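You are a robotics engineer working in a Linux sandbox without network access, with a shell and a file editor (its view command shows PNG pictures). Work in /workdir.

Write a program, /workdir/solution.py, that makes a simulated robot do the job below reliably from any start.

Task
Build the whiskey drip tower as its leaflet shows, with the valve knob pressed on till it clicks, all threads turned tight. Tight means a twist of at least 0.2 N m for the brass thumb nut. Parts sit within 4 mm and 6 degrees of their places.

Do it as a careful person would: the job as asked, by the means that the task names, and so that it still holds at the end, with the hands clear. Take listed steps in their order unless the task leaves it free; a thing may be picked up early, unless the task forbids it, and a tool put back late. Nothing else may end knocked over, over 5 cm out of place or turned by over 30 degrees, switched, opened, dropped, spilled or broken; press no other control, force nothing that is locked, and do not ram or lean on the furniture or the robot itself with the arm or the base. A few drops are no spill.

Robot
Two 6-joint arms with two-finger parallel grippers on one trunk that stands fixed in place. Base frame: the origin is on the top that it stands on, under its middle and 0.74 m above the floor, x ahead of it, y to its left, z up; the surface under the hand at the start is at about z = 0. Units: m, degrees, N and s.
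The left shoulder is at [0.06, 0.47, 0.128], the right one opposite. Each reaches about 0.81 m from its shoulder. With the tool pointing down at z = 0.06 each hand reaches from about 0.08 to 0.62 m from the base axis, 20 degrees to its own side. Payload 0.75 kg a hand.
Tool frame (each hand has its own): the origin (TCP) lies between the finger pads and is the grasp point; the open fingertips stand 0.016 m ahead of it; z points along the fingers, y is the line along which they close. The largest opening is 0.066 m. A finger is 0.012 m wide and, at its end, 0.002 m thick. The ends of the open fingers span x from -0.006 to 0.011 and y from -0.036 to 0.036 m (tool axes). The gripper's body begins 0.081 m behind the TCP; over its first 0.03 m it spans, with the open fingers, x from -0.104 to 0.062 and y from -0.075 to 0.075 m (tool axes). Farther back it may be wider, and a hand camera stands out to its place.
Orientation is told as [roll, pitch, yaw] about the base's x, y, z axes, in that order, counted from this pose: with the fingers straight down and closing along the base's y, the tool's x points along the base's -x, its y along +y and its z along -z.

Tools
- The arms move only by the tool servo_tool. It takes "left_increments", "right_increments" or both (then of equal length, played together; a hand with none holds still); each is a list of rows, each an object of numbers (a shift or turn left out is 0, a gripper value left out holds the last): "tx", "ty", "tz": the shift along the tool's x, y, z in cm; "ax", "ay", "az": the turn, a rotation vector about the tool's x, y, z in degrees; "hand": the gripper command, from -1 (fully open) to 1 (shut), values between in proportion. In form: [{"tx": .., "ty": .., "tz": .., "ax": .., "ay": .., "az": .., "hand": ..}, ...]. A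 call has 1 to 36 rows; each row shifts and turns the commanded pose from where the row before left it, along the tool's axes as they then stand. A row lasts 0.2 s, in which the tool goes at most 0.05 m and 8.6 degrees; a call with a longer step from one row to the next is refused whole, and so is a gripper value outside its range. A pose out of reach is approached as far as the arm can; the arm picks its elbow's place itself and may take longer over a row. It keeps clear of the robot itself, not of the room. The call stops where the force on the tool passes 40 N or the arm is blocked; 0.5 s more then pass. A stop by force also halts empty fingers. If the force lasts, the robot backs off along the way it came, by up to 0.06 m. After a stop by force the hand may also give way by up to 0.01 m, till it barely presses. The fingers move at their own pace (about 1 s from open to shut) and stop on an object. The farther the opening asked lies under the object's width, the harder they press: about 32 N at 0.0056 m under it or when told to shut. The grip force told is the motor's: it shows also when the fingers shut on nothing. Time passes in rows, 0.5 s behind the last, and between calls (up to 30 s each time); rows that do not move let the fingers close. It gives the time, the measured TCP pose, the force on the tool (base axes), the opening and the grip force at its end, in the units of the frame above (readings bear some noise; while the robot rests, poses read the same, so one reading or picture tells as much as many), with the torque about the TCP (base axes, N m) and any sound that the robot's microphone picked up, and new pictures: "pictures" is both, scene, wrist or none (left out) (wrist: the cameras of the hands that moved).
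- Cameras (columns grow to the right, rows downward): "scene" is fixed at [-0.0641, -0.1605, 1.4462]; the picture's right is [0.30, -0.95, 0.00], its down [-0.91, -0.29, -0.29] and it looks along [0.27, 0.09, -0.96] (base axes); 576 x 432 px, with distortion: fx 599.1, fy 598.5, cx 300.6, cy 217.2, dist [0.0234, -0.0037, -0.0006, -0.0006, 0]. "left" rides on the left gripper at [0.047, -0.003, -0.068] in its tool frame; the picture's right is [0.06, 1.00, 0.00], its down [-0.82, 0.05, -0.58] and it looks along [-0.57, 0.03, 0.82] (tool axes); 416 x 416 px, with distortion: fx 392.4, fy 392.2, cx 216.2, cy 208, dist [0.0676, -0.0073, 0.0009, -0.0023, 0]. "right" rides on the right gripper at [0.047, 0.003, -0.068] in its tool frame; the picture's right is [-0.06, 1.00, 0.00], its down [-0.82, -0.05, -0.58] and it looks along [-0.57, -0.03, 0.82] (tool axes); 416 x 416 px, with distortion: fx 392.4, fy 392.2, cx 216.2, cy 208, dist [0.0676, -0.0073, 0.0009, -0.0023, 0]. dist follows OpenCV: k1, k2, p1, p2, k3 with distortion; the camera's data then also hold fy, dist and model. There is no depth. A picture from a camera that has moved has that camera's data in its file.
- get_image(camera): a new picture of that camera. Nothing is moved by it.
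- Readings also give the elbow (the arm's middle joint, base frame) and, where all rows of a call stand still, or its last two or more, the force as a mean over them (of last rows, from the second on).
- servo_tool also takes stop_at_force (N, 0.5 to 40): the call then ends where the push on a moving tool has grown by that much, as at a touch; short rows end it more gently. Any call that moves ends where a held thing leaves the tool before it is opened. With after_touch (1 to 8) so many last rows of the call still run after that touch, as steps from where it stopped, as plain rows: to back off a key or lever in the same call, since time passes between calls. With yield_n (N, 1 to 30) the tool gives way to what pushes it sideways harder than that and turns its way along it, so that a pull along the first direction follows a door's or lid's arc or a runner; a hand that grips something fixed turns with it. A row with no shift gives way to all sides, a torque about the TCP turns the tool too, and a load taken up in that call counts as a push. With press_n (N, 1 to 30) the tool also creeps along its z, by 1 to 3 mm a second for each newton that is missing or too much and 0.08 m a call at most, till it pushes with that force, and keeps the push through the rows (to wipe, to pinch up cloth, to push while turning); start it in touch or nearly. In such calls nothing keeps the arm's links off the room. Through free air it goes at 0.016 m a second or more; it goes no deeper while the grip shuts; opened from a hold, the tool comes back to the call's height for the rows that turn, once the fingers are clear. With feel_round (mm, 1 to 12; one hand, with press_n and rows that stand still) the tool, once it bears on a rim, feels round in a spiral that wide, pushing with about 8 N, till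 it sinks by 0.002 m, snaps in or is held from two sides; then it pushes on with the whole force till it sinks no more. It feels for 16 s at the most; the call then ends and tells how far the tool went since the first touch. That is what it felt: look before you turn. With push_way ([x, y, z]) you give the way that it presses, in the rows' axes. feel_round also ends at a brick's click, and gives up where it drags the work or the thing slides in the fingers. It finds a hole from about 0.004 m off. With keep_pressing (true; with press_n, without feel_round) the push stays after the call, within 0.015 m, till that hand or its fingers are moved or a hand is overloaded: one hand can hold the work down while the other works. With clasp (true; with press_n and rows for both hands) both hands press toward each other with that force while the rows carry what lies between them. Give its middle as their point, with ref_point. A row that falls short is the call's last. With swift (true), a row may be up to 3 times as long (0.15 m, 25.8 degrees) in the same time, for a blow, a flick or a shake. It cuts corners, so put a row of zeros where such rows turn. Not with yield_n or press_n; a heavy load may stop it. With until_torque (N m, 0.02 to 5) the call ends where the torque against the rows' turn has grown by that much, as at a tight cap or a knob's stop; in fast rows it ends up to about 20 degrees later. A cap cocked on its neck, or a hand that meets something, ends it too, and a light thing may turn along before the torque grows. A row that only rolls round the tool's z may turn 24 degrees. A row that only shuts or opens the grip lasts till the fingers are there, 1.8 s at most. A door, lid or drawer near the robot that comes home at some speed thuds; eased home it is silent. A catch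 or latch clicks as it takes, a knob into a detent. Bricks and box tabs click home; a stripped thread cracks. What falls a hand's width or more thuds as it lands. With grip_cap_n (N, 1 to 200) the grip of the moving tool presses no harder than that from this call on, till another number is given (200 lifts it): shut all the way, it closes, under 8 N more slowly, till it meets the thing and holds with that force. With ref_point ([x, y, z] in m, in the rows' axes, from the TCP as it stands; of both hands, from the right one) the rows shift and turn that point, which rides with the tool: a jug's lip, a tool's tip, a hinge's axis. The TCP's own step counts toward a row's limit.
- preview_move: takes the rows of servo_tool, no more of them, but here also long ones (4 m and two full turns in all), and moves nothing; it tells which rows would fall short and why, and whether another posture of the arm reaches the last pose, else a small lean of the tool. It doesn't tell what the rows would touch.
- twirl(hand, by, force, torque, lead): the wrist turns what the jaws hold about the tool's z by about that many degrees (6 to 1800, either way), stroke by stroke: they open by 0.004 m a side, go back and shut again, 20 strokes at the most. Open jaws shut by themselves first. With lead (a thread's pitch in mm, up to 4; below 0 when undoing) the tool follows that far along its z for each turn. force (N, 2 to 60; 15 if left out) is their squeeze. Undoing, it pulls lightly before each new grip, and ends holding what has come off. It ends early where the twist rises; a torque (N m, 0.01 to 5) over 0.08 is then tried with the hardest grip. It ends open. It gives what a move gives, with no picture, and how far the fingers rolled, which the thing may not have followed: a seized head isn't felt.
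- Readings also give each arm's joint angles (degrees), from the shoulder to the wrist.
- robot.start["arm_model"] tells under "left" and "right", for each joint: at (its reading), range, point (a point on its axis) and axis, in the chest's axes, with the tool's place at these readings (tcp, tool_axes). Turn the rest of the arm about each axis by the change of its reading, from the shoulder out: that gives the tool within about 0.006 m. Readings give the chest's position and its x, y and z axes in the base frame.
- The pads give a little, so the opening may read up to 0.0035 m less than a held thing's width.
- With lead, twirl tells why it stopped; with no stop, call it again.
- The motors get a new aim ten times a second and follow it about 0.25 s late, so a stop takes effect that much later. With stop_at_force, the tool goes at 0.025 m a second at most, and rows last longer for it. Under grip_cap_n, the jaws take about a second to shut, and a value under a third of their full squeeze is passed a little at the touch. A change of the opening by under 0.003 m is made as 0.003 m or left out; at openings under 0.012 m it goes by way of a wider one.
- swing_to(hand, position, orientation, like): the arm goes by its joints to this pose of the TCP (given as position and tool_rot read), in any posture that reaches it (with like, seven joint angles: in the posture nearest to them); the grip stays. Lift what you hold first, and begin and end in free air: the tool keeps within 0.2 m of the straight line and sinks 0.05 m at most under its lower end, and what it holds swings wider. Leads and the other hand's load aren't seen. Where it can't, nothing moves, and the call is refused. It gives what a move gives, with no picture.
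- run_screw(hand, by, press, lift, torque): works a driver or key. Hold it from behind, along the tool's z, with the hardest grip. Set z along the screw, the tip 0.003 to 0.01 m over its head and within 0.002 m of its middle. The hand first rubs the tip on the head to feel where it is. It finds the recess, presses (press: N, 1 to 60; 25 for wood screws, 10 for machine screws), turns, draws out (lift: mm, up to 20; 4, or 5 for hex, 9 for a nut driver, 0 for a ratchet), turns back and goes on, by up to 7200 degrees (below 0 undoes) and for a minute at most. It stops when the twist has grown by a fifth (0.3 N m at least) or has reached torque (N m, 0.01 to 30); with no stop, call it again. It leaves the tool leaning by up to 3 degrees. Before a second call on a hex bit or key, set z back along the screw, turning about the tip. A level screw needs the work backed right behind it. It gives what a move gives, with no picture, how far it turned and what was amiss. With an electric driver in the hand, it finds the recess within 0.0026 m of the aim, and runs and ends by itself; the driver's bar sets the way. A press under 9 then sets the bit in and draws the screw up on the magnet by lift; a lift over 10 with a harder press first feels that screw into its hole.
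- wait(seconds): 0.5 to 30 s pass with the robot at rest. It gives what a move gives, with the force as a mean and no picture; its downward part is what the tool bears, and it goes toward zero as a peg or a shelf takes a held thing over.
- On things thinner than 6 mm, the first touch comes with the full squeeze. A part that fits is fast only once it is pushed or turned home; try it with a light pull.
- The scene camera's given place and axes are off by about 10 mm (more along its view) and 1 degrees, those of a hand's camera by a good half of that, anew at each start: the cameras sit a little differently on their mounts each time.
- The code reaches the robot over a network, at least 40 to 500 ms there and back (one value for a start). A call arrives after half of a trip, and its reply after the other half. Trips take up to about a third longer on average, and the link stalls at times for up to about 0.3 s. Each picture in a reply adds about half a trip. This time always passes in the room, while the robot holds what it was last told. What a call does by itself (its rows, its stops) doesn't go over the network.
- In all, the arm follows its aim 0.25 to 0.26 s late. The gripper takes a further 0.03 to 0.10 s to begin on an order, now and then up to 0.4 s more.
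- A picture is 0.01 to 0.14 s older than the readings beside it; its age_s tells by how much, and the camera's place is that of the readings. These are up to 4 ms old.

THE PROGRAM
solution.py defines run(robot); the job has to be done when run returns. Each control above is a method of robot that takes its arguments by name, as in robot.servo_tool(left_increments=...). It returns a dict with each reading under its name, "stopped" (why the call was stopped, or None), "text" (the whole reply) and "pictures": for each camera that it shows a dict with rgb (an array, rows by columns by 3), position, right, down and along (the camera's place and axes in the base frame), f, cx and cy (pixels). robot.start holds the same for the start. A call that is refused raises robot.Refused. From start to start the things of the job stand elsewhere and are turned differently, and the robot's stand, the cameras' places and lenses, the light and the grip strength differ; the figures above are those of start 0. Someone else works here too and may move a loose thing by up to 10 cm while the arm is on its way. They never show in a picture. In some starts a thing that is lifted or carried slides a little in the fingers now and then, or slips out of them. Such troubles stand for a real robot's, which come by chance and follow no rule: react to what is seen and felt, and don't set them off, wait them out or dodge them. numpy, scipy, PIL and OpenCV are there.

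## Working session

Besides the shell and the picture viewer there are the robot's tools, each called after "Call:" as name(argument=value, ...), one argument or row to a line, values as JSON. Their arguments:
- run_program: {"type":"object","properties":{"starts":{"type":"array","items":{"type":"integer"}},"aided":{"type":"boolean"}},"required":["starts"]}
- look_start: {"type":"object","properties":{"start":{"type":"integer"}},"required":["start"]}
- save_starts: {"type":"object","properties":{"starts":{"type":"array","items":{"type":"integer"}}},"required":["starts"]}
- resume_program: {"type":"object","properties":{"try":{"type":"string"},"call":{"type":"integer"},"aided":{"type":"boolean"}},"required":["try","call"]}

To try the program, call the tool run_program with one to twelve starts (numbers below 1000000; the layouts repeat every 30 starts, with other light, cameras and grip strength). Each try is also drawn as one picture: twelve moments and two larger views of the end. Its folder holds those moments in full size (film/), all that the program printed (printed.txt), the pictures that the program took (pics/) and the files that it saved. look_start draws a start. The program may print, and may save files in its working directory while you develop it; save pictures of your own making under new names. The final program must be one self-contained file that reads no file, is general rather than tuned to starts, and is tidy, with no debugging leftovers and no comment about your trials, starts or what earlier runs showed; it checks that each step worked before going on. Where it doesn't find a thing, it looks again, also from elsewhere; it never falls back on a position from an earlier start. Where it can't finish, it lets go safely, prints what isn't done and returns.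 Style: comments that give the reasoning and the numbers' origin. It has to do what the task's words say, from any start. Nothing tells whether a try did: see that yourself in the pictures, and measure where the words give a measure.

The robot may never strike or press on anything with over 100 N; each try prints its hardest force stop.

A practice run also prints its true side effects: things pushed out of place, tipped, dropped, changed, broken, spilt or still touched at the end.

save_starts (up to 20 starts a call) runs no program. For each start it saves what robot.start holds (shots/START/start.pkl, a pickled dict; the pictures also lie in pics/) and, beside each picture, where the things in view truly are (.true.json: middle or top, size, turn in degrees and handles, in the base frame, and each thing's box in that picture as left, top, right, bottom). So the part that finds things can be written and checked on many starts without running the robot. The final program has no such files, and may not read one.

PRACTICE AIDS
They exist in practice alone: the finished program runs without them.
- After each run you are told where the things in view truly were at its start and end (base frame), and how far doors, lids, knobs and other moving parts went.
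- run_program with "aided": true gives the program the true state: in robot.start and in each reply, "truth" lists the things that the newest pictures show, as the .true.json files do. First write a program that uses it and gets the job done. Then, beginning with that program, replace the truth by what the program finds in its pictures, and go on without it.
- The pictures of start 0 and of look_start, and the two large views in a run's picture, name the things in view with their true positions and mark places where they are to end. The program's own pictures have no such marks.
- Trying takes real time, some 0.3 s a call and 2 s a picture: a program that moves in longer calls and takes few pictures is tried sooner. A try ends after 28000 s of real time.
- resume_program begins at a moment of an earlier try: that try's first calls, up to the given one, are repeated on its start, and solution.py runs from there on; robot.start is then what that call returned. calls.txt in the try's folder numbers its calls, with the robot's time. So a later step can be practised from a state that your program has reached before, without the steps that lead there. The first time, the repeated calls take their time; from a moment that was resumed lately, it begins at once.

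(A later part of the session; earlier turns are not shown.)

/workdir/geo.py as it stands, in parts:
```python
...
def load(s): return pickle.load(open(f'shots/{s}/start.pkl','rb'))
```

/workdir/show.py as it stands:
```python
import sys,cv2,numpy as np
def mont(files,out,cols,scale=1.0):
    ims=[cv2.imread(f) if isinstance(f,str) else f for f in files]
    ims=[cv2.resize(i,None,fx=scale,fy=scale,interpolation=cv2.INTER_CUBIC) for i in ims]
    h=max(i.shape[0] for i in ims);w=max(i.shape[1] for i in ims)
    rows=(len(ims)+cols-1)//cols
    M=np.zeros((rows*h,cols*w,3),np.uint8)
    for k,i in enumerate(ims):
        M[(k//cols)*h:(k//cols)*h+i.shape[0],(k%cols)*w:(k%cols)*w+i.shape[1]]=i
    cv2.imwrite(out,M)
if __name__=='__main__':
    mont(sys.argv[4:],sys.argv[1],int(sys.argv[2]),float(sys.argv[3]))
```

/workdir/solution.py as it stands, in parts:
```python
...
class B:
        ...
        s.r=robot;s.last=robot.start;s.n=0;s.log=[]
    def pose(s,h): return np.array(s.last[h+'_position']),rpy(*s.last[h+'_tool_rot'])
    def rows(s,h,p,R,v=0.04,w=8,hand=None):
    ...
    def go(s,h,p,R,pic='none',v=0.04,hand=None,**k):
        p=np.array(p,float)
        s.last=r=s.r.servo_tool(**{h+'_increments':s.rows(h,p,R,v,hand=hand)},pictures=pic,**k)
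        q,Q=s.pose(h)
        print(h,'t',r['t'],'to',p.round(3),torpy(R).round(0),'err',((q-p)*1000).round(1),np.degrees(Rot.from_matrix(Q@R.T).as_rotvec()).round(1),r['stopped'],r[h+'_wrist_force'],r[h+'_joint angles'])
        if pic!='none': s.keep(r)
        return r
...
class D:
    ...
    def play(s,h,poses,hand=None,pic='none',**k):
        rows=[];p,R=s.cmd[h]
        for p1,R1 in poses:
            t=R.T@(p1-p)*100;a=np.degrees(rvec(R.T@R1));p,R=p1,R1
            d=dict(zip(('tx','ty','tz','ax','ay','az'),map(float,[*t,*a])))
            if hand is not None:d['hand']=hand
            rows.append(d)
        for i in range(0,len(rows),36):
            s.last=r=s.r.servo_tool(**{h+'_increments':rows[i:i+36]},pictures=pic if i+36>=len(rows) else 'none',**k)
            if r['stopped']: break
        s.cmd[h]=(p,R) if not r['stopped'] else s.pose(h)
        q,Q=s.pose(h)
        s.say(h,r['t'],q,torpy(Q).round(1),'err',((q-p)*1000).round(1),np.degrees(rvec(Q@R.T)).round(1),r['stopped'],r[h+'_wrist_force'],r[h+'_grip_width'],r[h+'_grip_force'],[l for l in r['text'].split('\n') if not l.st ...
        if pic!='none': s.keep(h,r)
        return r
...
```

```bash
mkdir -p /workdir/src; cd /workdir; cat > src/a_base.py <<'E'
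import itertools
import math

import cv2
import numpy as np
from scipy import optimize
from scipy.spatial.transform import Rotation

MM = 0.001
DEG = math.pi / 180
UP = np.array([0.0, 0.0, 1.0])


class Trouble(Exception):
    """A step went wrong; the caller may look again and have another go."""


# ---------------------------------------------------------------- geometry

def turn(axis, angle):
    """Rotation matrices about coordinate axis 0, 1 or 2, for one angle or an array of them."""
    angle = np.asarray(angle, float)
    i, j = (axis + 1) % 3, (axis + 2) % 3
    matrix = np.zeros(angle.shape + (3, 3))
    matrix[..., axis, axis] = 1
    matrix[..., i, i] = matrix[..., j, j] = np.cos(angle)
    matrix[..., j, i] = np.sin(angle)
    matrix[..., i, j] = -np.sin(angle)
    return matrix


def frame(position=(0, 0, 0), rotation=np.eye(3)):
    """4 x 4 poses from positions and rotation matrices (both may be stacks)."""
    position, rotation = np.asarray(position, float), np.asarray(rotation, float)
    pose = np.zeros(np.broadcast_shapes(position.shape[:-1], rotation.shape[:-2]) + (4, 4))
    pose[..., :3, :3] = rotation
    pose[..., :3, 3] = position
    pose[..., 3, 3] = 1
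    return pose


def inverse(pose):
    rotation = np.swapaxes(pose[..., :3, :3], -1, -2)
    return frame(-(rotation @ pose[..., :3, 3:])[..., 0], rotation)


def nudge(six):
    """The pose made of a shift (first three numbers) and a rotation vector."""
    return frame(six[:3], cv2.Rodrigues(np.array(six[3:6], float))[0])


def rotation_vector(rotation):
    return Rotation.from_matrix(rotation).as_rotvec()


def carry(pose, points):
    """Points given in a pose's own axes, in the axes that the pose is given in."""
    return np.asarray(points, float) @ np.swapaxes(pose[..., :3, :3], -1, -2) + (
        pose[..., None, :3, 3] if pose.ndim > 2 else pose[:3, 3])


def raised(pose, height):
    return frame((0, 0, height)) @ pose


def length(vectors):
    return np.linalg.norm(vectors, axis=-1)


def unit(vectors):
    return vectors / np.maximum(length(vectors), 1e-12)[..., None]


def wrap(angle):
    return (angle + math.pi) % (2 * math.pi) - math.pi


def tilt_of(pose):
    return math.acos(np.clip(pose[2, 2], -1, 1))


def yaw_of(pose):
    return math.atan2(pose[1, 0], pose[0, 0])


def leaning(heading, lean):
    """Tool axes with the fingers closing level and leaning from straight down toward `heading`.

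    A positive lean has the hand's camera on top, a negative one has it underneath.
    """
    return turn(2, heading) @ turn(1, math.pi - np.asarray(lean)) @ turn(2, math.pi)


def between(start, end, count):
    """`count` poses on the straight way from `start` (left out) to `end`."""
    share = np.arange(1, count + 1)[:, None] / count
    spin = Rotation.from_rotvec(share * rotation_vector(start[:3, :3].T @ end[:3, :3]))
    return frame(start[:3, 3] + share * (end[:3, 3] - start[:3, 3]), start[:3, :3] @ spin.as_matrix())
E
cat > src/b_arm.py <<'E'


# ---------------------------------------------------------------- the arms

# Link lengths and joint ranges are those of robot.start["arm_model"], unwound to all joints at zero.
UPPER_ARM = np.array([0.05955, 0.0, 0.3])
FOREARM, HAND = 0.3, 0.1997
# The ranges keep some degrees off the stops, off the stretched elbow (11 degrees) and off the
# straight wrist, where the robot's own solver could jump to another posture.
JOINT_LOW = np.array([-170, -95, 26, -165, 14, -171]) * DEG
JOINT_HIGH = np.array([170, 66, 172, 165, 122, 171]) * DEG
# How far a joint's command has to lead before friction lets it follow; a little under the measured
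# values, so that a correction falls short rather than hunting.
DEADBAND = np.array([0.08, 0.45, 0.3, 0.12, 0.15, 0.1]) * DEG
OPEN = 0.066


class Arm:
    """One arm: its true kinematics (found by calibration) and its moves in joint space."""

    def __init__(self, link, name):
        self.link, self.name = link, name
        self.side = 1.0 if name == "right" else -1.0
        self.shoulder = np.array([0.06, -0.47 * self.side, 0.128])
        self.offset = np.zeros(6)       # true joint angles less the read ones
        self.base = np.eye(4)           # small error in the place of the whole arm
        self.told_mount = inverse(self.read_pose()) @ told_camera(link.reading["pictures"][name])
        self.mount = self.told_mount    # the camera's true place in the tool's axes
        self.lead = np.zeros(6)         # where in its deadband each joint's command lies
        self.opening = OPEN             # the room that the fingers take up
        self.load = None                # the part in the hand

    def chain(self, joints):
        """Elbow, wrist and tool pose of the ideal arm."""
        q = np.moveaxis(np.asarray(joints, float), -1, 0)
        axes = turn(2, self.side * q[0]) @ turn(1, q[1])
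        elbow = self.shoulder + axes @ UPPER_ARM
        axes = axes @ turn(1, q[2])
        wrist = elbow + FOREARM * axes[..., 2]
        axes = axes @ turn(2, self.side * q[3]) @ turn(1, q[4]) @ turn(2, self.side * q[5])
        return elbow, wrist, frame(wrist + HAND * axes[..., 2], axes)

    def unchain(self, pose):
        """Joints of the ideal arm for a tool pose, elbow up; NaN where it is out of reach."""
        reach = pose[..., :3, 3] - HAND * pose[..., :3, 2] - self.shoulder
        upper, crook = length(UPPER_ARM), math.atan2(UPPER_ARM[0], UPPER_ARM[2])
        cosine = ((reach ** 2).sum(-1) - upper ** 2 - FOREARM ** 2) / (2 * upper * FOREARM)
        bend = np.arccos(np.where(abs(cosine) <= 1, cosine, np.nan))
        waist = np.arctan2(reach[..., 1], reach[..., 0])
        lift = (np.arctan2(length(reach[..., :2]), reach[..., 2]) - crook
                - np.arctan2(FOREARM * np.sin(bend), upper + FOREARM * np.cos(bend)))
        rest = np.swapaxes(turn(2, waist) @ turn(1, lift + bend + crook), -1, -2) @ pose[..., :3, :3]
        return np.stack([self.side * waist, lift, bend + crook,
                         self.side * np.arctan2(rest[..., 1, 2], rest[..., 0, 2]),
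                         np.arccos(np.clip(rest[..., 2, 2], -1, 1)),
                         self.side * np.arctan2(rest[..., 2, 1], -rest[..., 2, 0])], -1)

    def tool_at(self, joints):
        return self.base @ self.chain(joints + self.offset)[2]

    def joints_for(self, pose):
        return self.unchain(inverse(self.base) @ pose) - self.offset

    @staticmethod
    def in_range(joints, slack=0.0):
        return ((joints > JOINT_LOW - slack) & (joints < JOINT_HIGH + slack)).all(-1)

    def read_pose(self):
        reading = self.link.reading
        angles = Rotation.from_euler("xyz", reading[self.name + "_tool_rot"], degrees=True)
        return frame(reading[self.name + "_position"], angles.as_matrix() @ np.diag([-1.0, 1.0, -1.0]))

    def finer_joints(self, pose):
        """The pose is told more finely than the joint angles, so take them from it where that agrees."""
        told = np.delete(self.link.reading[self.name + "_joint angles"], 2) * DEG
        joints = self.unchain(pose)
        return joints if (abs(joints - told) < 0.5 * DEG).all() else told

    @property
    def joints(self):
        return self.finer_joints(self.read_pose())

    @property
    def tool(self):
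        return self.tool_at(self.joints)

    @property
    def width(self):
        return self.link.reading[self.name + "_grip_width"]

    @property
    def force(self):
        return np.array(self.link.reading[self.name + "_wrist_force"])

    def rows(self, path):
        """Servo rows along joint waypoints, each joint led by its deadband; and the leads at the end."""
        here = self.joints
        lead, aims = self.lead.copy(), [here + self.lead]
        for joints in path:
            moving = abs(joints - here) > 0.03 * DEG
            lead = np.where(moving, np.sign(joints - here) * DEADBAND, lead)
            here = np.where(moving, joints, here)
            aims.append(joints + lead)
        poses = self.chain(np.array(aims))[2]
        steps = inverse(poses[:-1]) @ poses[1:]
        values = np.c_[steps[:, :3, 3] * 100, rotation_vector(steps[:, :3, :3]) / DEG]
        return [dict(zip(("tx", "ty", "tz", "ax", "ay", "az"), map(float, row))) for row in values], aims[-1]

    def follow(self, path, hand=None, **options):
        """Goes through the joint waypoints, one a row; tells why it was stopped, if it was."""
        rows, aim = self.rows(path)
        if hand is not None:
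            rows[0]["hand"] = hand
        for first in range(0, len(rows), 36):
            reading = self.link.call("servo_tool", **{self.name + "_increments": rows[first:first + 36]}, **options)
            if reading["stopped"]:
                self.lead = np.zeros(6)
                return reading["stopped"]
        self.lead = np.clip(aim - self.joints, -DEADBAND, DEADBAND)
        return None

    def paced(self, corners, step=0.035, swing=7 * DEG):
        """Waypoints along a polyline in joint space, eased in and out so that the arm does not overshoot."""
        corners = np.vstack([self.joints, corners])
        fine = np.vstack([np.linspace(a, b, 2 + int(abs(b - a).max() / DEG))[1:]
                          for a, b in zip(corners, corners[1:])])
        fine = np.vstack([corners[0], fine])
        poses = self.chain(fine)[2]
        steps = inverse(poses[:-1]) @ poses[1:]
        effort = np.maximum(length(steps[:, :3, 3]) / step, length(rotation_vector(steps[:, :3, :3])) / swing)
        effort = np.r_[0, np.cumsum(np.maximum(effort, abs(np.diff(fine, axis=0)).max(1) / (12 * DEG)) + 1e-9)]
        speeds = np.ones(math.ceil(effort[-1] + 0.9) + (effort[-1] > 1))
        speeds[0] = 0.6
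        speeds[-1] = 0.3
        if len(speeds) > 2:
            speeds[-2] = 0.7
        marks = np.cumsum(speeds) / speeds.sum() * effort[-1]
        return np.stack([np.interp(marks, effort, column) for column in fine.T], -1)

    def straight(self, goal, start=None):
        """Joint waypoints that keep the tool on the straight way to a pose."""
        start = self.tool if start is None else start
        size = max(length(goal[:3, 3] - start[:3, 3]) / 0.01,
                   length(rotation_vector(start[:3, :3].T @ goal[:3, :3])) / (3 * DEG))
        return self.joints_for(between(start, goal, 1 + int(size)))

    def glide(self, goal, step=0.02, **options):
        """Moves the tool straight to a pose."""
        path = self.straight(goal)
        if not self.in_range(path, 3.5 * DEG).all() or abs(np.diff(np.vstack([self.joints, path]), axis=0)).max() > 1:
            raise Trouble("the %s arm cannot follow a straight way" % self.name)
        return self.follow(self.paced(path, step), **options)

    def grip(self, opening, **options):
        """Sets the fingers to an opening; 0 shuts them on whatever lies between."""
        hand = float(np.clip(1 - 2 * opening / OPEN, -1, 1))
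        self.link.call("servo_tool", **{self.name + "_increments": [{"hand": hand}]}, **options)
        self.opening = self.width

    def look(self):
        picture = self.link.robot.get_image(camera=self.name)["pictures"][self.name]
        joints = self.finer_joints(told_camera(picture) @ inverse(self.told_mount))
        return View(picture, self, joints)


class Link:
    """The robot and its latest readings."""

    def __init__(self, robot):
        self.robot, self.reading = robot, robot.start

    def call(self, control, **arguments):
        try:
            self.reading = getattr(self.robot, control)(**arguments)
        except self.robot.Refused as refusal:
            raise Trouble("%s was refused: %s" % (control, refusal))
        return self.reading
E
cat > src/c_view.py <<'E'


# ---------------------------------------------------------------- pictures

def told_camera(picture):
    axes = np.array([picture["right"], picture["down"], picture["along"]], float).T
    left, _, right = np.linalg.svd(axes)
    return frame(picture["position"], left @ right)


class View:
    """A picture of a hand's camera with the lens's distortion taken out, and where it was taken."""

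    def __init__(self, picture, arm, joints):
        self.focal = np.array([picture["f"], picture.get("fy", picture["f"])])
        self.centre = np.array([picture["cx"], picture["cy"]])
        lens = np.array([[self.focal[0], 0, self.centre[0]], [0, self.focal[1], self.centre[1]], [0, 0, 1]])
        self.size = np.array(picture["rgb"].shape[1::-1])
        maps = cv2.initUndistortRectifyMap(lens, np.array(picture.get("dist", np.zeros(5)), float), None,
                                           lens, tuple(self.size), cv2.CV_32FC1)
        self.rgb = cv2.remap(np.asarray(picture["rgb"], np.uint8), *maps, cv2.INTER_CUBIC,
                             borderMode=cv2.BORDER_REPLICATE)
        self.arm, self.joints, self.opening = arm, joints, arm.width
        self.place()

    def place(self):
        self.tool = self.arm.tool_at(self.joints)
        self.pose = self.tool @ self.arm.mount

    @property
    def eye(self):
        return self.pose[:3, 3]

    def project(self, points):
        local = (np.asarray(points, float) - self.eye) @ self.pose[:3, :3]
        return local[..., :2] / np.maximum(local[..., 2:], 1e-3) * self.focal + self.centre

    def bearings(self, pixels):
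        """Directions through pixels, in the camera's axes."""
        flat = (np.asarray(pixels, float) - self.centre) / self.focal
        return np.concatenate([flat, np.ones(flat.shape[:-1] + (1,))], -1)

    def on_level(self, pixels, height):
        rays = self.bearings(pixels) @ self.pose[:3, :3].T
        return self.eye + rays * (height - self.eye[2]) / np.minimum(rays[..., 2:], -1e-3)
E
cat > dev.py <<'E'
import pickle,sys,time,os
_f=open('log.txt','w')
def say(*a): print(*a,file=_f,flush=True)
np.set_printoptions(precision=2,suppress=True,linewidth=220)
VIEWS=[]
def vdump(v,tag=''):
    d={k:x for k,x in v.__dict__.items() if k in('focal','centre','size','rgb','joints','opening','tool','pose')};d['name']=v.arm.name;d['tag']=tag;d['told']=v.arm.told_mount;d['other']={k:v.arm.link.reading[k] for k in v.arm.link.reading if k.endswith(('position','tool_rot','width','angles'))}
    VIEWS.append(d)
def vsave(): pickle.dump(VIEWS,open('views.pkl','wb'))
E
cat > e4.py <<'E'
def run(robot):
    link=Link(robot);A={h:Arm(link,h) for h in('left','right')};rng=np.random.default_rng(0)
    def go(a,pose,fix=1):
        q=a.joints_for(pose)
        if not a.in_range(q): say('unreachable',q/DEG);return False
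        s=a.follow(a.paced([q]))
        for i in range(fix):
            e=(a.tool[:3,3]-pose[:3,3])*1000;a.follow([q]);say(a.name,'err',e,'->',(a.tool[:3,3]-pose[:3,3])*1000,s)
        return True
    def aim(a,c,al,dist):
        # camera looking along al at c, any reachable roll with level closing axis
        al=unit(np.array(al,float));out=[]
        for up in (1,-1):
            dn=unit(up*UP-al*al[2]*up);C=np.c_[np.cross(dn,al),dn,al];T=frame(np.array(c)-al*dist,C)@inverse(a.mount)
            if a.in_range(a.joints_for(T)):out.append(T)
        return out
    for a in A.values():
        a.glide(frame(a.tool[:3,3]*[1,1,0]+[0,0,.31],leaning(math.pi,-15*DEG)))
    home={h:frame([.32,-.35*a.side,.33],leaning(math.pi,0)) for h,a in A.items()}
    for h,a in A.items(): go(a,home[h])
    c=np.array([.225,.007,.016])
    for h,a in A.items():
        L=[]
        while len(L)<12:
            T=frame([rng.uniform(.15,.5),-a.side*rng.uniform(-.05,.3),rng.uniform(.3,.38)],leaning(rng.uniform(-3.14,3.14),rng.uniform(-.5,1.)))
            q=a.joints_for(T)
            if not a.in_range(q) or abs(q[3])>1 or q[1]<-.3: continue
            C=T@a.mount;v=c-C[:3,3]
            if unit(v)@C[:3,2]<math.cos(10*DEG) or length(v)>.48 or not .7<-unit(v)[2]<.96 or carry(T,[-.104,0,-.081])[2]<.3: continue
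            L.append((q[5],T))
        for _,T in sorted(L,key=lambda x:x[0]):
            go(a,T,0);vdump(a.look(),'cal')
        go(a,home[h])
    # the right gripper seen by the left camera
    l,r=A['left'],A['right'];P=np.array([.42,-.15,.2])
    go(r,frame(P+[0,-.03,.06],leaning(math.pi,0)));go(r,frame(P,leaning(math.pi,0)))
    T=aim(l,P+[0,0,.1],[0,-1,0],.36);say(len(T));go(l,T[0])
    for w in (.066,0.016):
        r.grip(w)
        for ph in ((180,135,90,270,315,360) if w>.03 else (360,270,180)):
            go(r,frame(P,leaning(ph*DEG,0)),0);vdump(l.look(),'grip')
    r.grip(0);vdump(r.look(),'shut');r.grip(.033);vdump(r.look(),'half');r.grip(OPEN)
    go(l,home['left']);go(r,frame(P+[0,-.03,.06],leaning(math.pi,0)));go(r,home['right'])
    # friction: sweeps of single joints
    for j in range(6):
        out=[];q0=l.joints;p0=l.chain(q0)[2];d=np.zeros(6)
        for sg in [1]*5+[-1]*10+[1]*7:
            d[j]+=sg*(.25 if j in(1,2) else .15)*DEG;p1=l.chain(q0+d)[2];s=inverse(p0)@p1;p0=p1
            link.call('servo_tool',left_increments=[dict(zip(("tx","ty","tz","ax","ay","az"),map(float,np.r_[s[:3,3]*100,rotation_vector(s[:3,:3])/DEG])))])
            out.append((l.joints-q0-d)[j]/DEG)
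        say('joint',j,np.array(out))
    vsave()
E
cat src/[abc]_*.py dev.py e4.py > solution.py; python3 -c "import solution"
```

```text
(no output)
```

Call:
run_program(
  starts=[9],
)

```text
start 9: the program ran to its end; ended at 222 s after 227 calls; force stops 0; side effects: none; picture: runs/008_start9/film.png
truly, at the start (base frame, m): tower foot middle [0.225, 0.007, 0.125], turned 2.0 degrees; catch flask middle [0.242, -0.35, 0.042], turned -155.0 degrees; short copper spacer middle [0.275, 0.175, 0.052], turned -90.0 degrees; long black spacer middle [0.325, 0.2, 0.062], turned -90.0 degrees; short copper spacer middle [0.275, 0.225, 0.052], turned -90.0 degrees; long black spacer middle [0.325, 0.25, 0.062], turned -90.0 degrees; short copper spacer middle [0.275, 0.275, 0.052], turned -90.0 degrees; long black spacer middle [0.325, 0.3, 0.062], turned -90.0 degrees; walnut tower deck middle [0.458, 0.366, 0.024], turned -90.0 degrees; walnut tower deck middle [0.458, 0.214, 0.024], turned -90.0 degrees; clear spice jar middle [0.449, -0.05, 0.035], turned 14.0 degrees; stem filter middle [0.44, -0.215, 0.047], turned -132.0 degrees; spice basket middle [0.612, -0.325, 0.028], turned -1.0 degrees; amber whiskey tank middle [0.276, -0.205, 0.049], turned -3.0 degrees; valve rod middle [0.49, -0.27, 0.057], turned -90.0 degrees; tank lid middle [0.453, -0.431, 0.015], turned 54.0 degrees
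truly, at the end (base frame, m): tower foot middle [0.225, 0.007, 0.125], turned 2.0 degrees; catch flask middle [0.242, -0.35, 0.042], turned -155.0 degrees; short copper spacer middle [0.275, 0.175, 0.052], turned -90.0 degrees; long black spacer middle [0.325, 0.2, 0.062], turned -90.0 degrees; short copper spacer middle [0.275, 0.225, 0.052], turned -90.0 degrees; long black spacer middle [0.325, 0.25, 0.062], turned -90.0 degrees; short copper spacer middle [0.275, 0.275, 0.052], turned -90.0 degrees; long black spacer middle [0.325, 0.3, 0.062], turned -90.0 degrees; walnut tower deck middle [0.458, 0.366, 0.024], turned -90.0 degrees; walnut tower deck middle [0.458, 0.214, 0.024], turned -90.0 degrees; clear spice jar middle [0.449, -0.05, 0.035], turned 14.0 degrees; stem filter middle [0.44, -0.215, 0.047], turned -132.0 degrees; spice basket middle [0.612, -0.325, 0.028], turned -1.0 degrees; drip spreader middle [0.222, -0.467, 0.008], turned 83.0 degrees; amber whiskey tank middle [0.276, -0.205, 0.049], turned -3.0 degrees; valve rod middle [0.49, -0.27, 0.057], turned -90.0 degrees
```

```bash
cd /workdir; R=$(ls -d runs/* | tail -1); cat $R/log.txt; python3 -c "
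import pickle,cv2
from show import mont
L=pickle.load(open('$R/views.pkl','rb'))
mont([l['rgb'][...,::-1].copy() for l in L if l['tag']!='cal'],'v/a.png',4,1)"
```

```text
left err [-0.  -0.4  1.8] -> [-0.9  0.8 -0.8] None
right err [0.2 2.5 0.4] -> [-0.2 -1.9  0.7] None
left err [-3.5  1.  -1.9] -> [-1.3  1.3  2.3] None
right err [0.3 1.7 1.9] -> [ 0.6 -0.5  1.5] None
right err [-1.2 -0.5 -1.2] -> [-0.4  1.   0. ] None
right err [1.3 2.6 0.4] -> [ 0.   1.6 -7.9] None
2
left err [ 1.23 -0.37 -4.13] -> [ 1.83 -3.27 -0.73] None
left err [-2.7  1.4  0.6] -> [-3.1  2.8  0.6] None
right err [0.7 0.1 1.4] -> [ 1.5 -0.8  1.9] None
right err [-2.7 -1.3 -0.2] -> [-4.4 -2.7  1.2] None
joint 0 [-0.13 -0.13 -0.11 -0.18  0.05  0.22  0.4   0.43  0.47  0.05  0.11  0.17  0.02  0.03  0.01 -0.16 -0.31 -0.46 -0.1  -0.18  0.01 -0.11]
joint 1 [ 0.    0.01 -0.21 -0.1  -0.1   0.18  0.44  0.71  0.95  0.84  0.96  0.86  1.11  1.03  0.8   0.55  0.29  0.06 -0.11 -0.04 -0.12 -0.15]
joint 2 [-0.24 -0.55 -0.78 -0.44 -0.48 -0.24 -0.02 -0.06  0.18  0.11  0.14  0.39  0.15  0.29  0.27 -0.02 -0.28 -0.53 -0.71 -0.86 -0.9  -0.74]
joint 3 [-0.15 -0.3  -0.45 -0.13 -0.28 -0.13  0.02 -0.07  0.08 -0.01  0.14  0.06  0.11  0.12  0.27  0.12 -0.03 -0.18 -0.33 -0.48 -0.07 -0.22]
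joint 4 [-0.02 -0.17 -0.16  0.15  0.    0.15  0.3   0.45  0.15  0.26  0.41  0.42  0.06  0.21  0.36  0.21  0.06 -0.09 -0.15 -0.21 -0.36 -0.33]
joint 5 [-0.15 -0.02 -0.17 -0.32 -0.06  0.06  0.29  0.16  0.11  0.36  0.28  0.17  0.22  0.37 -0.   -0.15 -0.3  -0.09 -0.24 -0.34 -0.06 -0.21]
```

View /workdir/v/a.png

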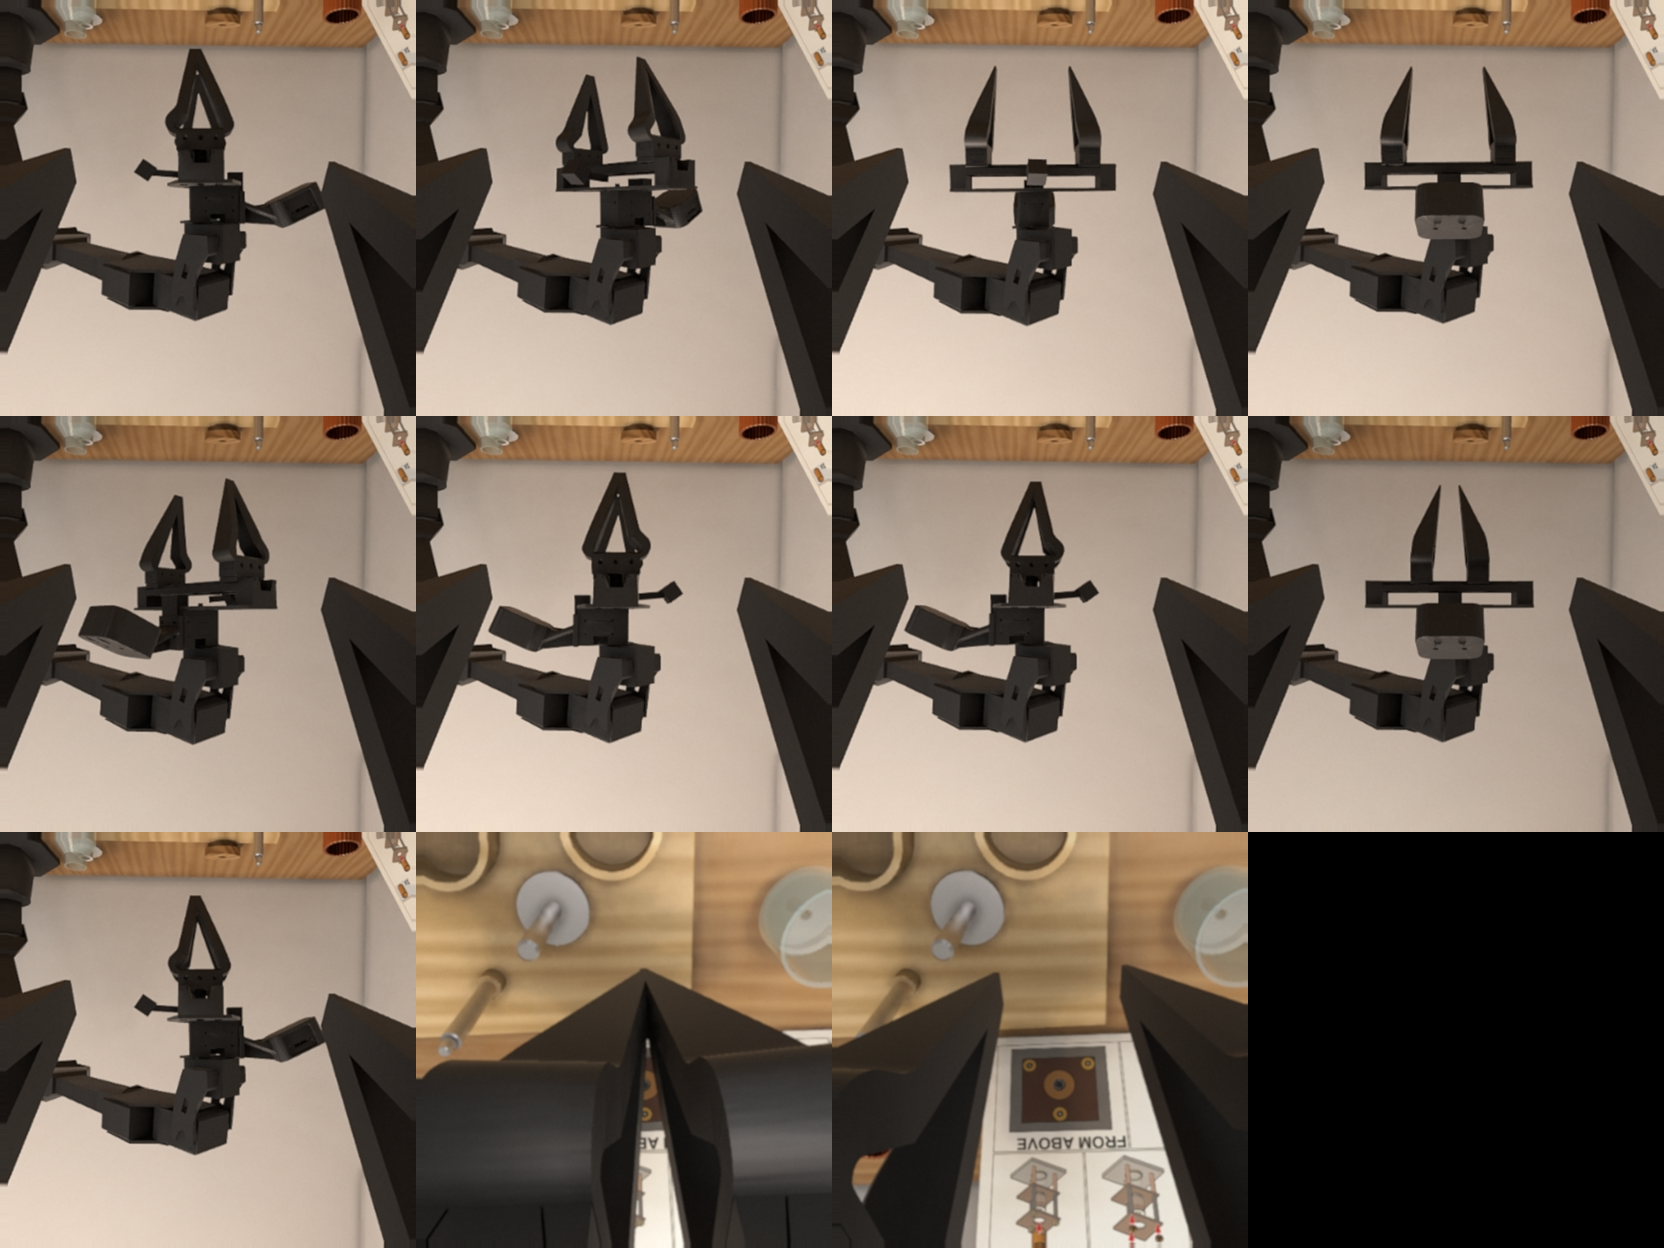

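```bash
cd /workdir; cat >> src/c_view.py <<'E'

    def shows(self, pixels, border=3):
        return ((pixels >= border) & (pixels <= self.size - 1 - border)).all(-1)

    def from_above(self, centre, height, half, pitch):
        """The level plane at `height` as seen from straight above: columns along x, rows along y."""
        line = np.arange(-half, half, pitch)
        x, y = np.meshgrid(centre[0] + line, centre[1] + line)
        pixels = self.project(np.stack([x, y, np.full_like(x, height)], -1))
        return sample(self.rgb, pixels, cv2.INTER_CUBIC), self.shows(pixels)


def sample(image, pixels, how=cv2.INTER_LINEAR):
    return cv2.remap(image, np.asarray(pixels, np.float32), None, how, borderMode=cv2.BORDER_REPLICATE)
E
cat > src/d_cal.py <<'E'


# ---------------------------------------------------------------- calibration on the granite

SLAB_TOP = 0.016
SPECKLE_PITCH = 0.7 * MM    # about one pixel of a view from above the rods


def granite_score(view, centre, half):
    """Where a view shows grey, busy texture: no other thing here has that over a hand's width."""
    top, seen = view.from_above(centre, SLAB_TOP, half, 1.5 * MM)
    top = top.astype(np.float32)
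    grey = top.mean(-1)
    smooth = cv2.GaussianBlur(top, (0, 0), 3)
    busy = cv2.GaussianBlur(abs(grey - cv2.GaussianBlur(grey, (0, 0), 2)), (0, 0), 2) / (smooth.mean(-1) + 20)
    pale = (smooth.max(-1) - smooth.min(-1)) / (smooth.max(-1) + 1) < 0.33
    return (busy > 0.04) & pale & seen


def speckles(view, centre, half=0.14):
    """SIFT features of the slab's plane around `centre`: bearings in the camera's axes, and descriptors."""
    top, seen = view.from_above(centre, SLAB_TOP, half, SPECKLE_PITCH)
    granite = cv2.resize(granite_score(view, centre, half).astype(np.uint8), seen.shape[::-1])
    mask = cv2.erode(granite & seen, np.ones((5, 5), np.uint8))
    spots, descriptors = cv2.SIFT_create(contrastThreshold=0.03).detectAndCompute(
        cv2.cvtColor(top, cv2.COLOR_RGB2GRAY), mask)
    if len(spots) < 8:
        return np.zeros((0, 3)), np.zeros((0, 128), np.float32)
    places = np.array([spot.pt for spot in spots]) * SPECKLE_PITCH - half + centre[:2]
    return view.bearings(view.project(np.c_[places, np.full(len(places), SLAB_TOP)])), descriptors


def on_slab(poses, bearings):
    rays = (poses[..., :3, :3] @ bearings[..., None])[..., 0]
    return poses[..., :2, 3] + rays[..., :2] * (SLAB_TOP - poses[..., 2, 3:]) / rays[..., 2:]


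def pair_up(first, second):
    """Index pairs of descriptors that match clearly better than any other (Lowe's ratio)."""
    if min(len(first), len(second)) < 8:
        return np.zeros((0, 2), int)
    found = cv2.BFMatcher().knnMatch(first, second, k=2)
    return np.array([(a.queryIdx, a.trainIdx) for a, b in found if a.distance < 0.78 * b.distance],
                    int).reshape(-1, 2)


def calibrate(views, centre):
    """Finds each arm's joint offsets and camera mount from views of the level, speckled slab.

    The same speckle has to fall on the same spot of the slab from every view. Returns the views that
    took part with their features, and the disagreement that is left, in metres.
    """
    features = [speckles(view, centre) for view in views]
    pairs, bearings = [], []
    for i, j in itertools.combinations(range(len(views)), 2):
        found = pair_up(features[i][1], features[j][1])
        if len(found) < 20:
            continue
        a, b = features[i][0][found[:, 0]], features[j][0][found[:, 1]]
        _, agree = cv2.findHomography(on_slab(views[i].pose, a) / MM, on_slab(views[j].pose, b) / MM,
                                      cv2.RANSAC, 0.7)
        agree = np.flatnonzero(agree) if agree is not None else []
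        if len(agree) >= 20:
            chosen = agree[np.linspace(0, len(agree) - 1, 20).astype(int)]
            pairs += [(i, j)] * len(chosen)
            bearings.append(np.stack([a[chosen], b[chosen]], 1))
    if not pairs:
        raise Trouble("the views of the foot have nothing in common")
    pairs, bearings = np.array(pairs), np.concatenate(bearings)
    arms = sorted({view.arm for view in views}, key=lambda arm: arm.name)
    owner = np.array([arms.index(view.arm) for view in views])
    joints = np.array([view.joints for view in views])
    # Expected sizes: joint offsets, the mount's and the arm base's shift and turn, and a reading's own error.
    per_arm = np.r_[np.array([0.5, 0.6, 0.6, 3, 3, 0.7]) * DEG, [8 * MM] * 3, [0.8 * DEG] * 3,
                    [0.7 * MM] * 3, [0.25 * DEG] * 3]
    sizes = np.r_[np.tile(per_arm, len(arms)), np.full(joints.size, 0.05 * DEG)]

    def cameras(scaled):
        values = scaled * sizes
        read = joints + values[18 * len(arms):].reshape(-1, 6)
        poses = np.zeros((len(views), 4, 4))
        for number, arm in enumerate(arms):
            own = values[18 * number:18 * number + 18]
            arm.offset, arm.mount = own[:6], arm.told_mount @ nudge(own[6:12])
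            arm.base = frame(arm.shoulder) @ nudge(own[12:]) @ frame(-arm.shoulder)
            poses[owner == number] = arm.tool_at(read[owner == number]) @ arm.mount
        return poses

    def gaps(scaled):
        spots = on_slab(cameras(scaled)[pairs], bearings)
        return (spots[:, 0] - spots[:, 1]).ravel()

    solution = optimize.least_squares(lambda x: np.r_[gaps(x) / (0.4 * MM), x], np.zeros(len(sizes)),
                                      loss="soft_l1", f_scale=2.0, max_nfev=30, ftol=1e-4).x
    left_over = np.median(abs(gaps(solution)))
    for view, pose in zip(views, cameras(solution)):
        view.place()
        view.pose = pose
    return [(views[i], features[i]) for i in np.unique(pairs)], left_over
E
cat > off.py <<'E'
# offline helpers: rebuild arms and views from a dump
import glob,pickle,time,sys
for _f in sorted(glob.glob('/workdir/src/[a-y]_*.py')): exec(compile(open(_f).read(),_f,'exec'))
from show import mont
np.set_printoptions(precision=2,suppress=True,linewidth=220)
def load_views(run):
    D=pickle.load(open(run+'/views.pkl','rb'));arms={};V=[]
    for d in D:
        if d['name'] not in arms:
            a=Arm.__new__(Arm);a.name=d['name'];a.side=1. if a.name=='right' else -1.;a.shoulder=np.array([.06,-.47*a.side,.128]);a.offset=np.zeros(6);a.base=np.eye(4);a.told_mount=a.mount=d['told'];a.load=None;a.opening=OPEN;arms[a.name]=a
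        v=View.__new__(View);v.__dict__.update(d);v.arm=arms[d['name']];V.append(v)
        if 'cal' in d: v.arm.offset,v.arm.base,v.arm.mount=d['cal']
    return arms,V
def bgr(v,s=1): return cv2.resize(v.rgb[...,::-1],None,fx=s,fy=s,interpolation=cv2.INTER_CUBIC)
E
cat > t1.py <<'E'
from off import *
arms,V=load_views('runs/008_start9')
C=[v for v in V if v.tag=='cal']
for sub in (C[::2],C[1::2],C):
    t=time.time()
    for a in arms.values(): a.offset=np.zeros(6);a.base=np.eye(4);a.mount=a.told_mount
    for v in V:v.place()
    u,e=calibrate(sub,np.array([.225,.007]));print(len(u),e*1000,time.time()-t)
    for a in arms.values(): print(a.name,a.offset/DEG,a.mount[:3,3]*1000,rotation_vector(a.base[:3,:3])/DEG,a.tool_at(a.unchain(frame([.5,-.3*a.side,.03],leaning(3.14,0))))[:3,3]*1000,a.tool_at(a.unchain(frame([.2,0,.1],leaning(3.14,0))))[:3,3]*1000)
for v in V:
    if v.tag!='cal':v.place()
pickle.dump({h:(a.offset,a.base,a.mount) for h,a in arms.items()},open('cal9.pkl','wb'))
o=np.median([v.from_above([.225,.007],SLAB_TOP,.12,.0003)[0] for v in C],0).astype('u1')
G=[v for v in V if v.tag=='grip'];r=arms['right'];ims=[]
for k,ax,off in ((0,0,0),(2,1,0),(3,1,0),(7,1,0)):
    v=G[k];T=r.tool_at(np.delete(v.other['right_joint angles'],2)*DEG)
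    a,z=np.meshgrid(np.arange(-.13,.1,.0003),np.arange(-.23,.03,.0003));P=np.zeros(a.shape+(3,));P[...,ax]=a;P[...,2]=z
    im=sample(v.rgb,v.project(carry(T,P)),cv2.INTER_CUBIC);im=(255*(im/255.)**.5).astype('u1')
    for g in range(-12,10,2): cv2.line(im,(int((g/100+.13)/.0003),0),(int((g/100+.13)/.0003),900),(0,0,255) if g else (255,0,0),1);cv2.putText(im,str(g*10),(int((g/100+.13)/.0003),12),0,.45,(0,0,0))
    for g in range(-22,3,2): cv2.line(im,(0,int((g/100+.23)/.0003)),(900,int((g/100+.23)/.0003)),(0,0,255) if g else (255,0,0),1);cv2.putText(im,str(g*10),(0,int((g/100+.23)/.0003)),0,.45,(0,0,0))
    ims.append(im[...,::-1]);print(carry(inverse(T),v.eye))
mont([ims[0],ims[1],ims[3],o[...,::-1]],'v/a.png',2)
E
python3 t1.py
```

```text
12 0.10233171123436025 2.283243417739868
left [-0.22  0.17  0.11  1.85 -0.91  0.2 ] [ 54.52   0.17 -72.79] [-0.04  0.11  0.05] [500.67 296.02  27.35] [196.94  -3.46  98.03]
right [-0.24  0.24  0.05 -0.03  0.65  0.01] [ 52.55  -0.58 -79.08] [ 0.    0.02 -0.06] [ 498.08 -303.59   27.11] [201.75  -3.44  97.13]
12 0.10950690041301031 2.5133845806121826
left [-0.32  0.11  0.21  1.88 -0.93  0.06] [ 54.42   0.51 -72.59] [-0.01  0.04  0.08] [500.8  296.97  28.12] [197.77  -2.94  98.24]
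right [-0.25  0.27  0.06  0.04  0.64  0.13] [ 52.26   0.11 -78.84] [-0.01 -0.19 -0.06] [ 498.31 -303.47   28.26] [201.73  -3.39  97.14]
24 0.10296882955647402 8.23629903793335
left [-0.27  0.08  0.15  1.88 -0.93  0.1 ] [ 53.99   0.63 -72.1 ] [0.   0.1  0.07] [500.86 296.26  27.77] [197.34  -3.49  98.2 ]
right [-0.25  0.2   0.16  0.03  0.63  0.1 ] [ 52.34  -0.19 -78.92] [-0.01 -0.18 -0.06] [ 497.98 -303.53   27.65] [201.71  -3.61  96.54]
[-0.    0.36 -0.11]
[ 0.36  0.01 -0.1 ]
[-0.36 -0.   -0.11]
[-0.36 -0.   -0.1 ]
```

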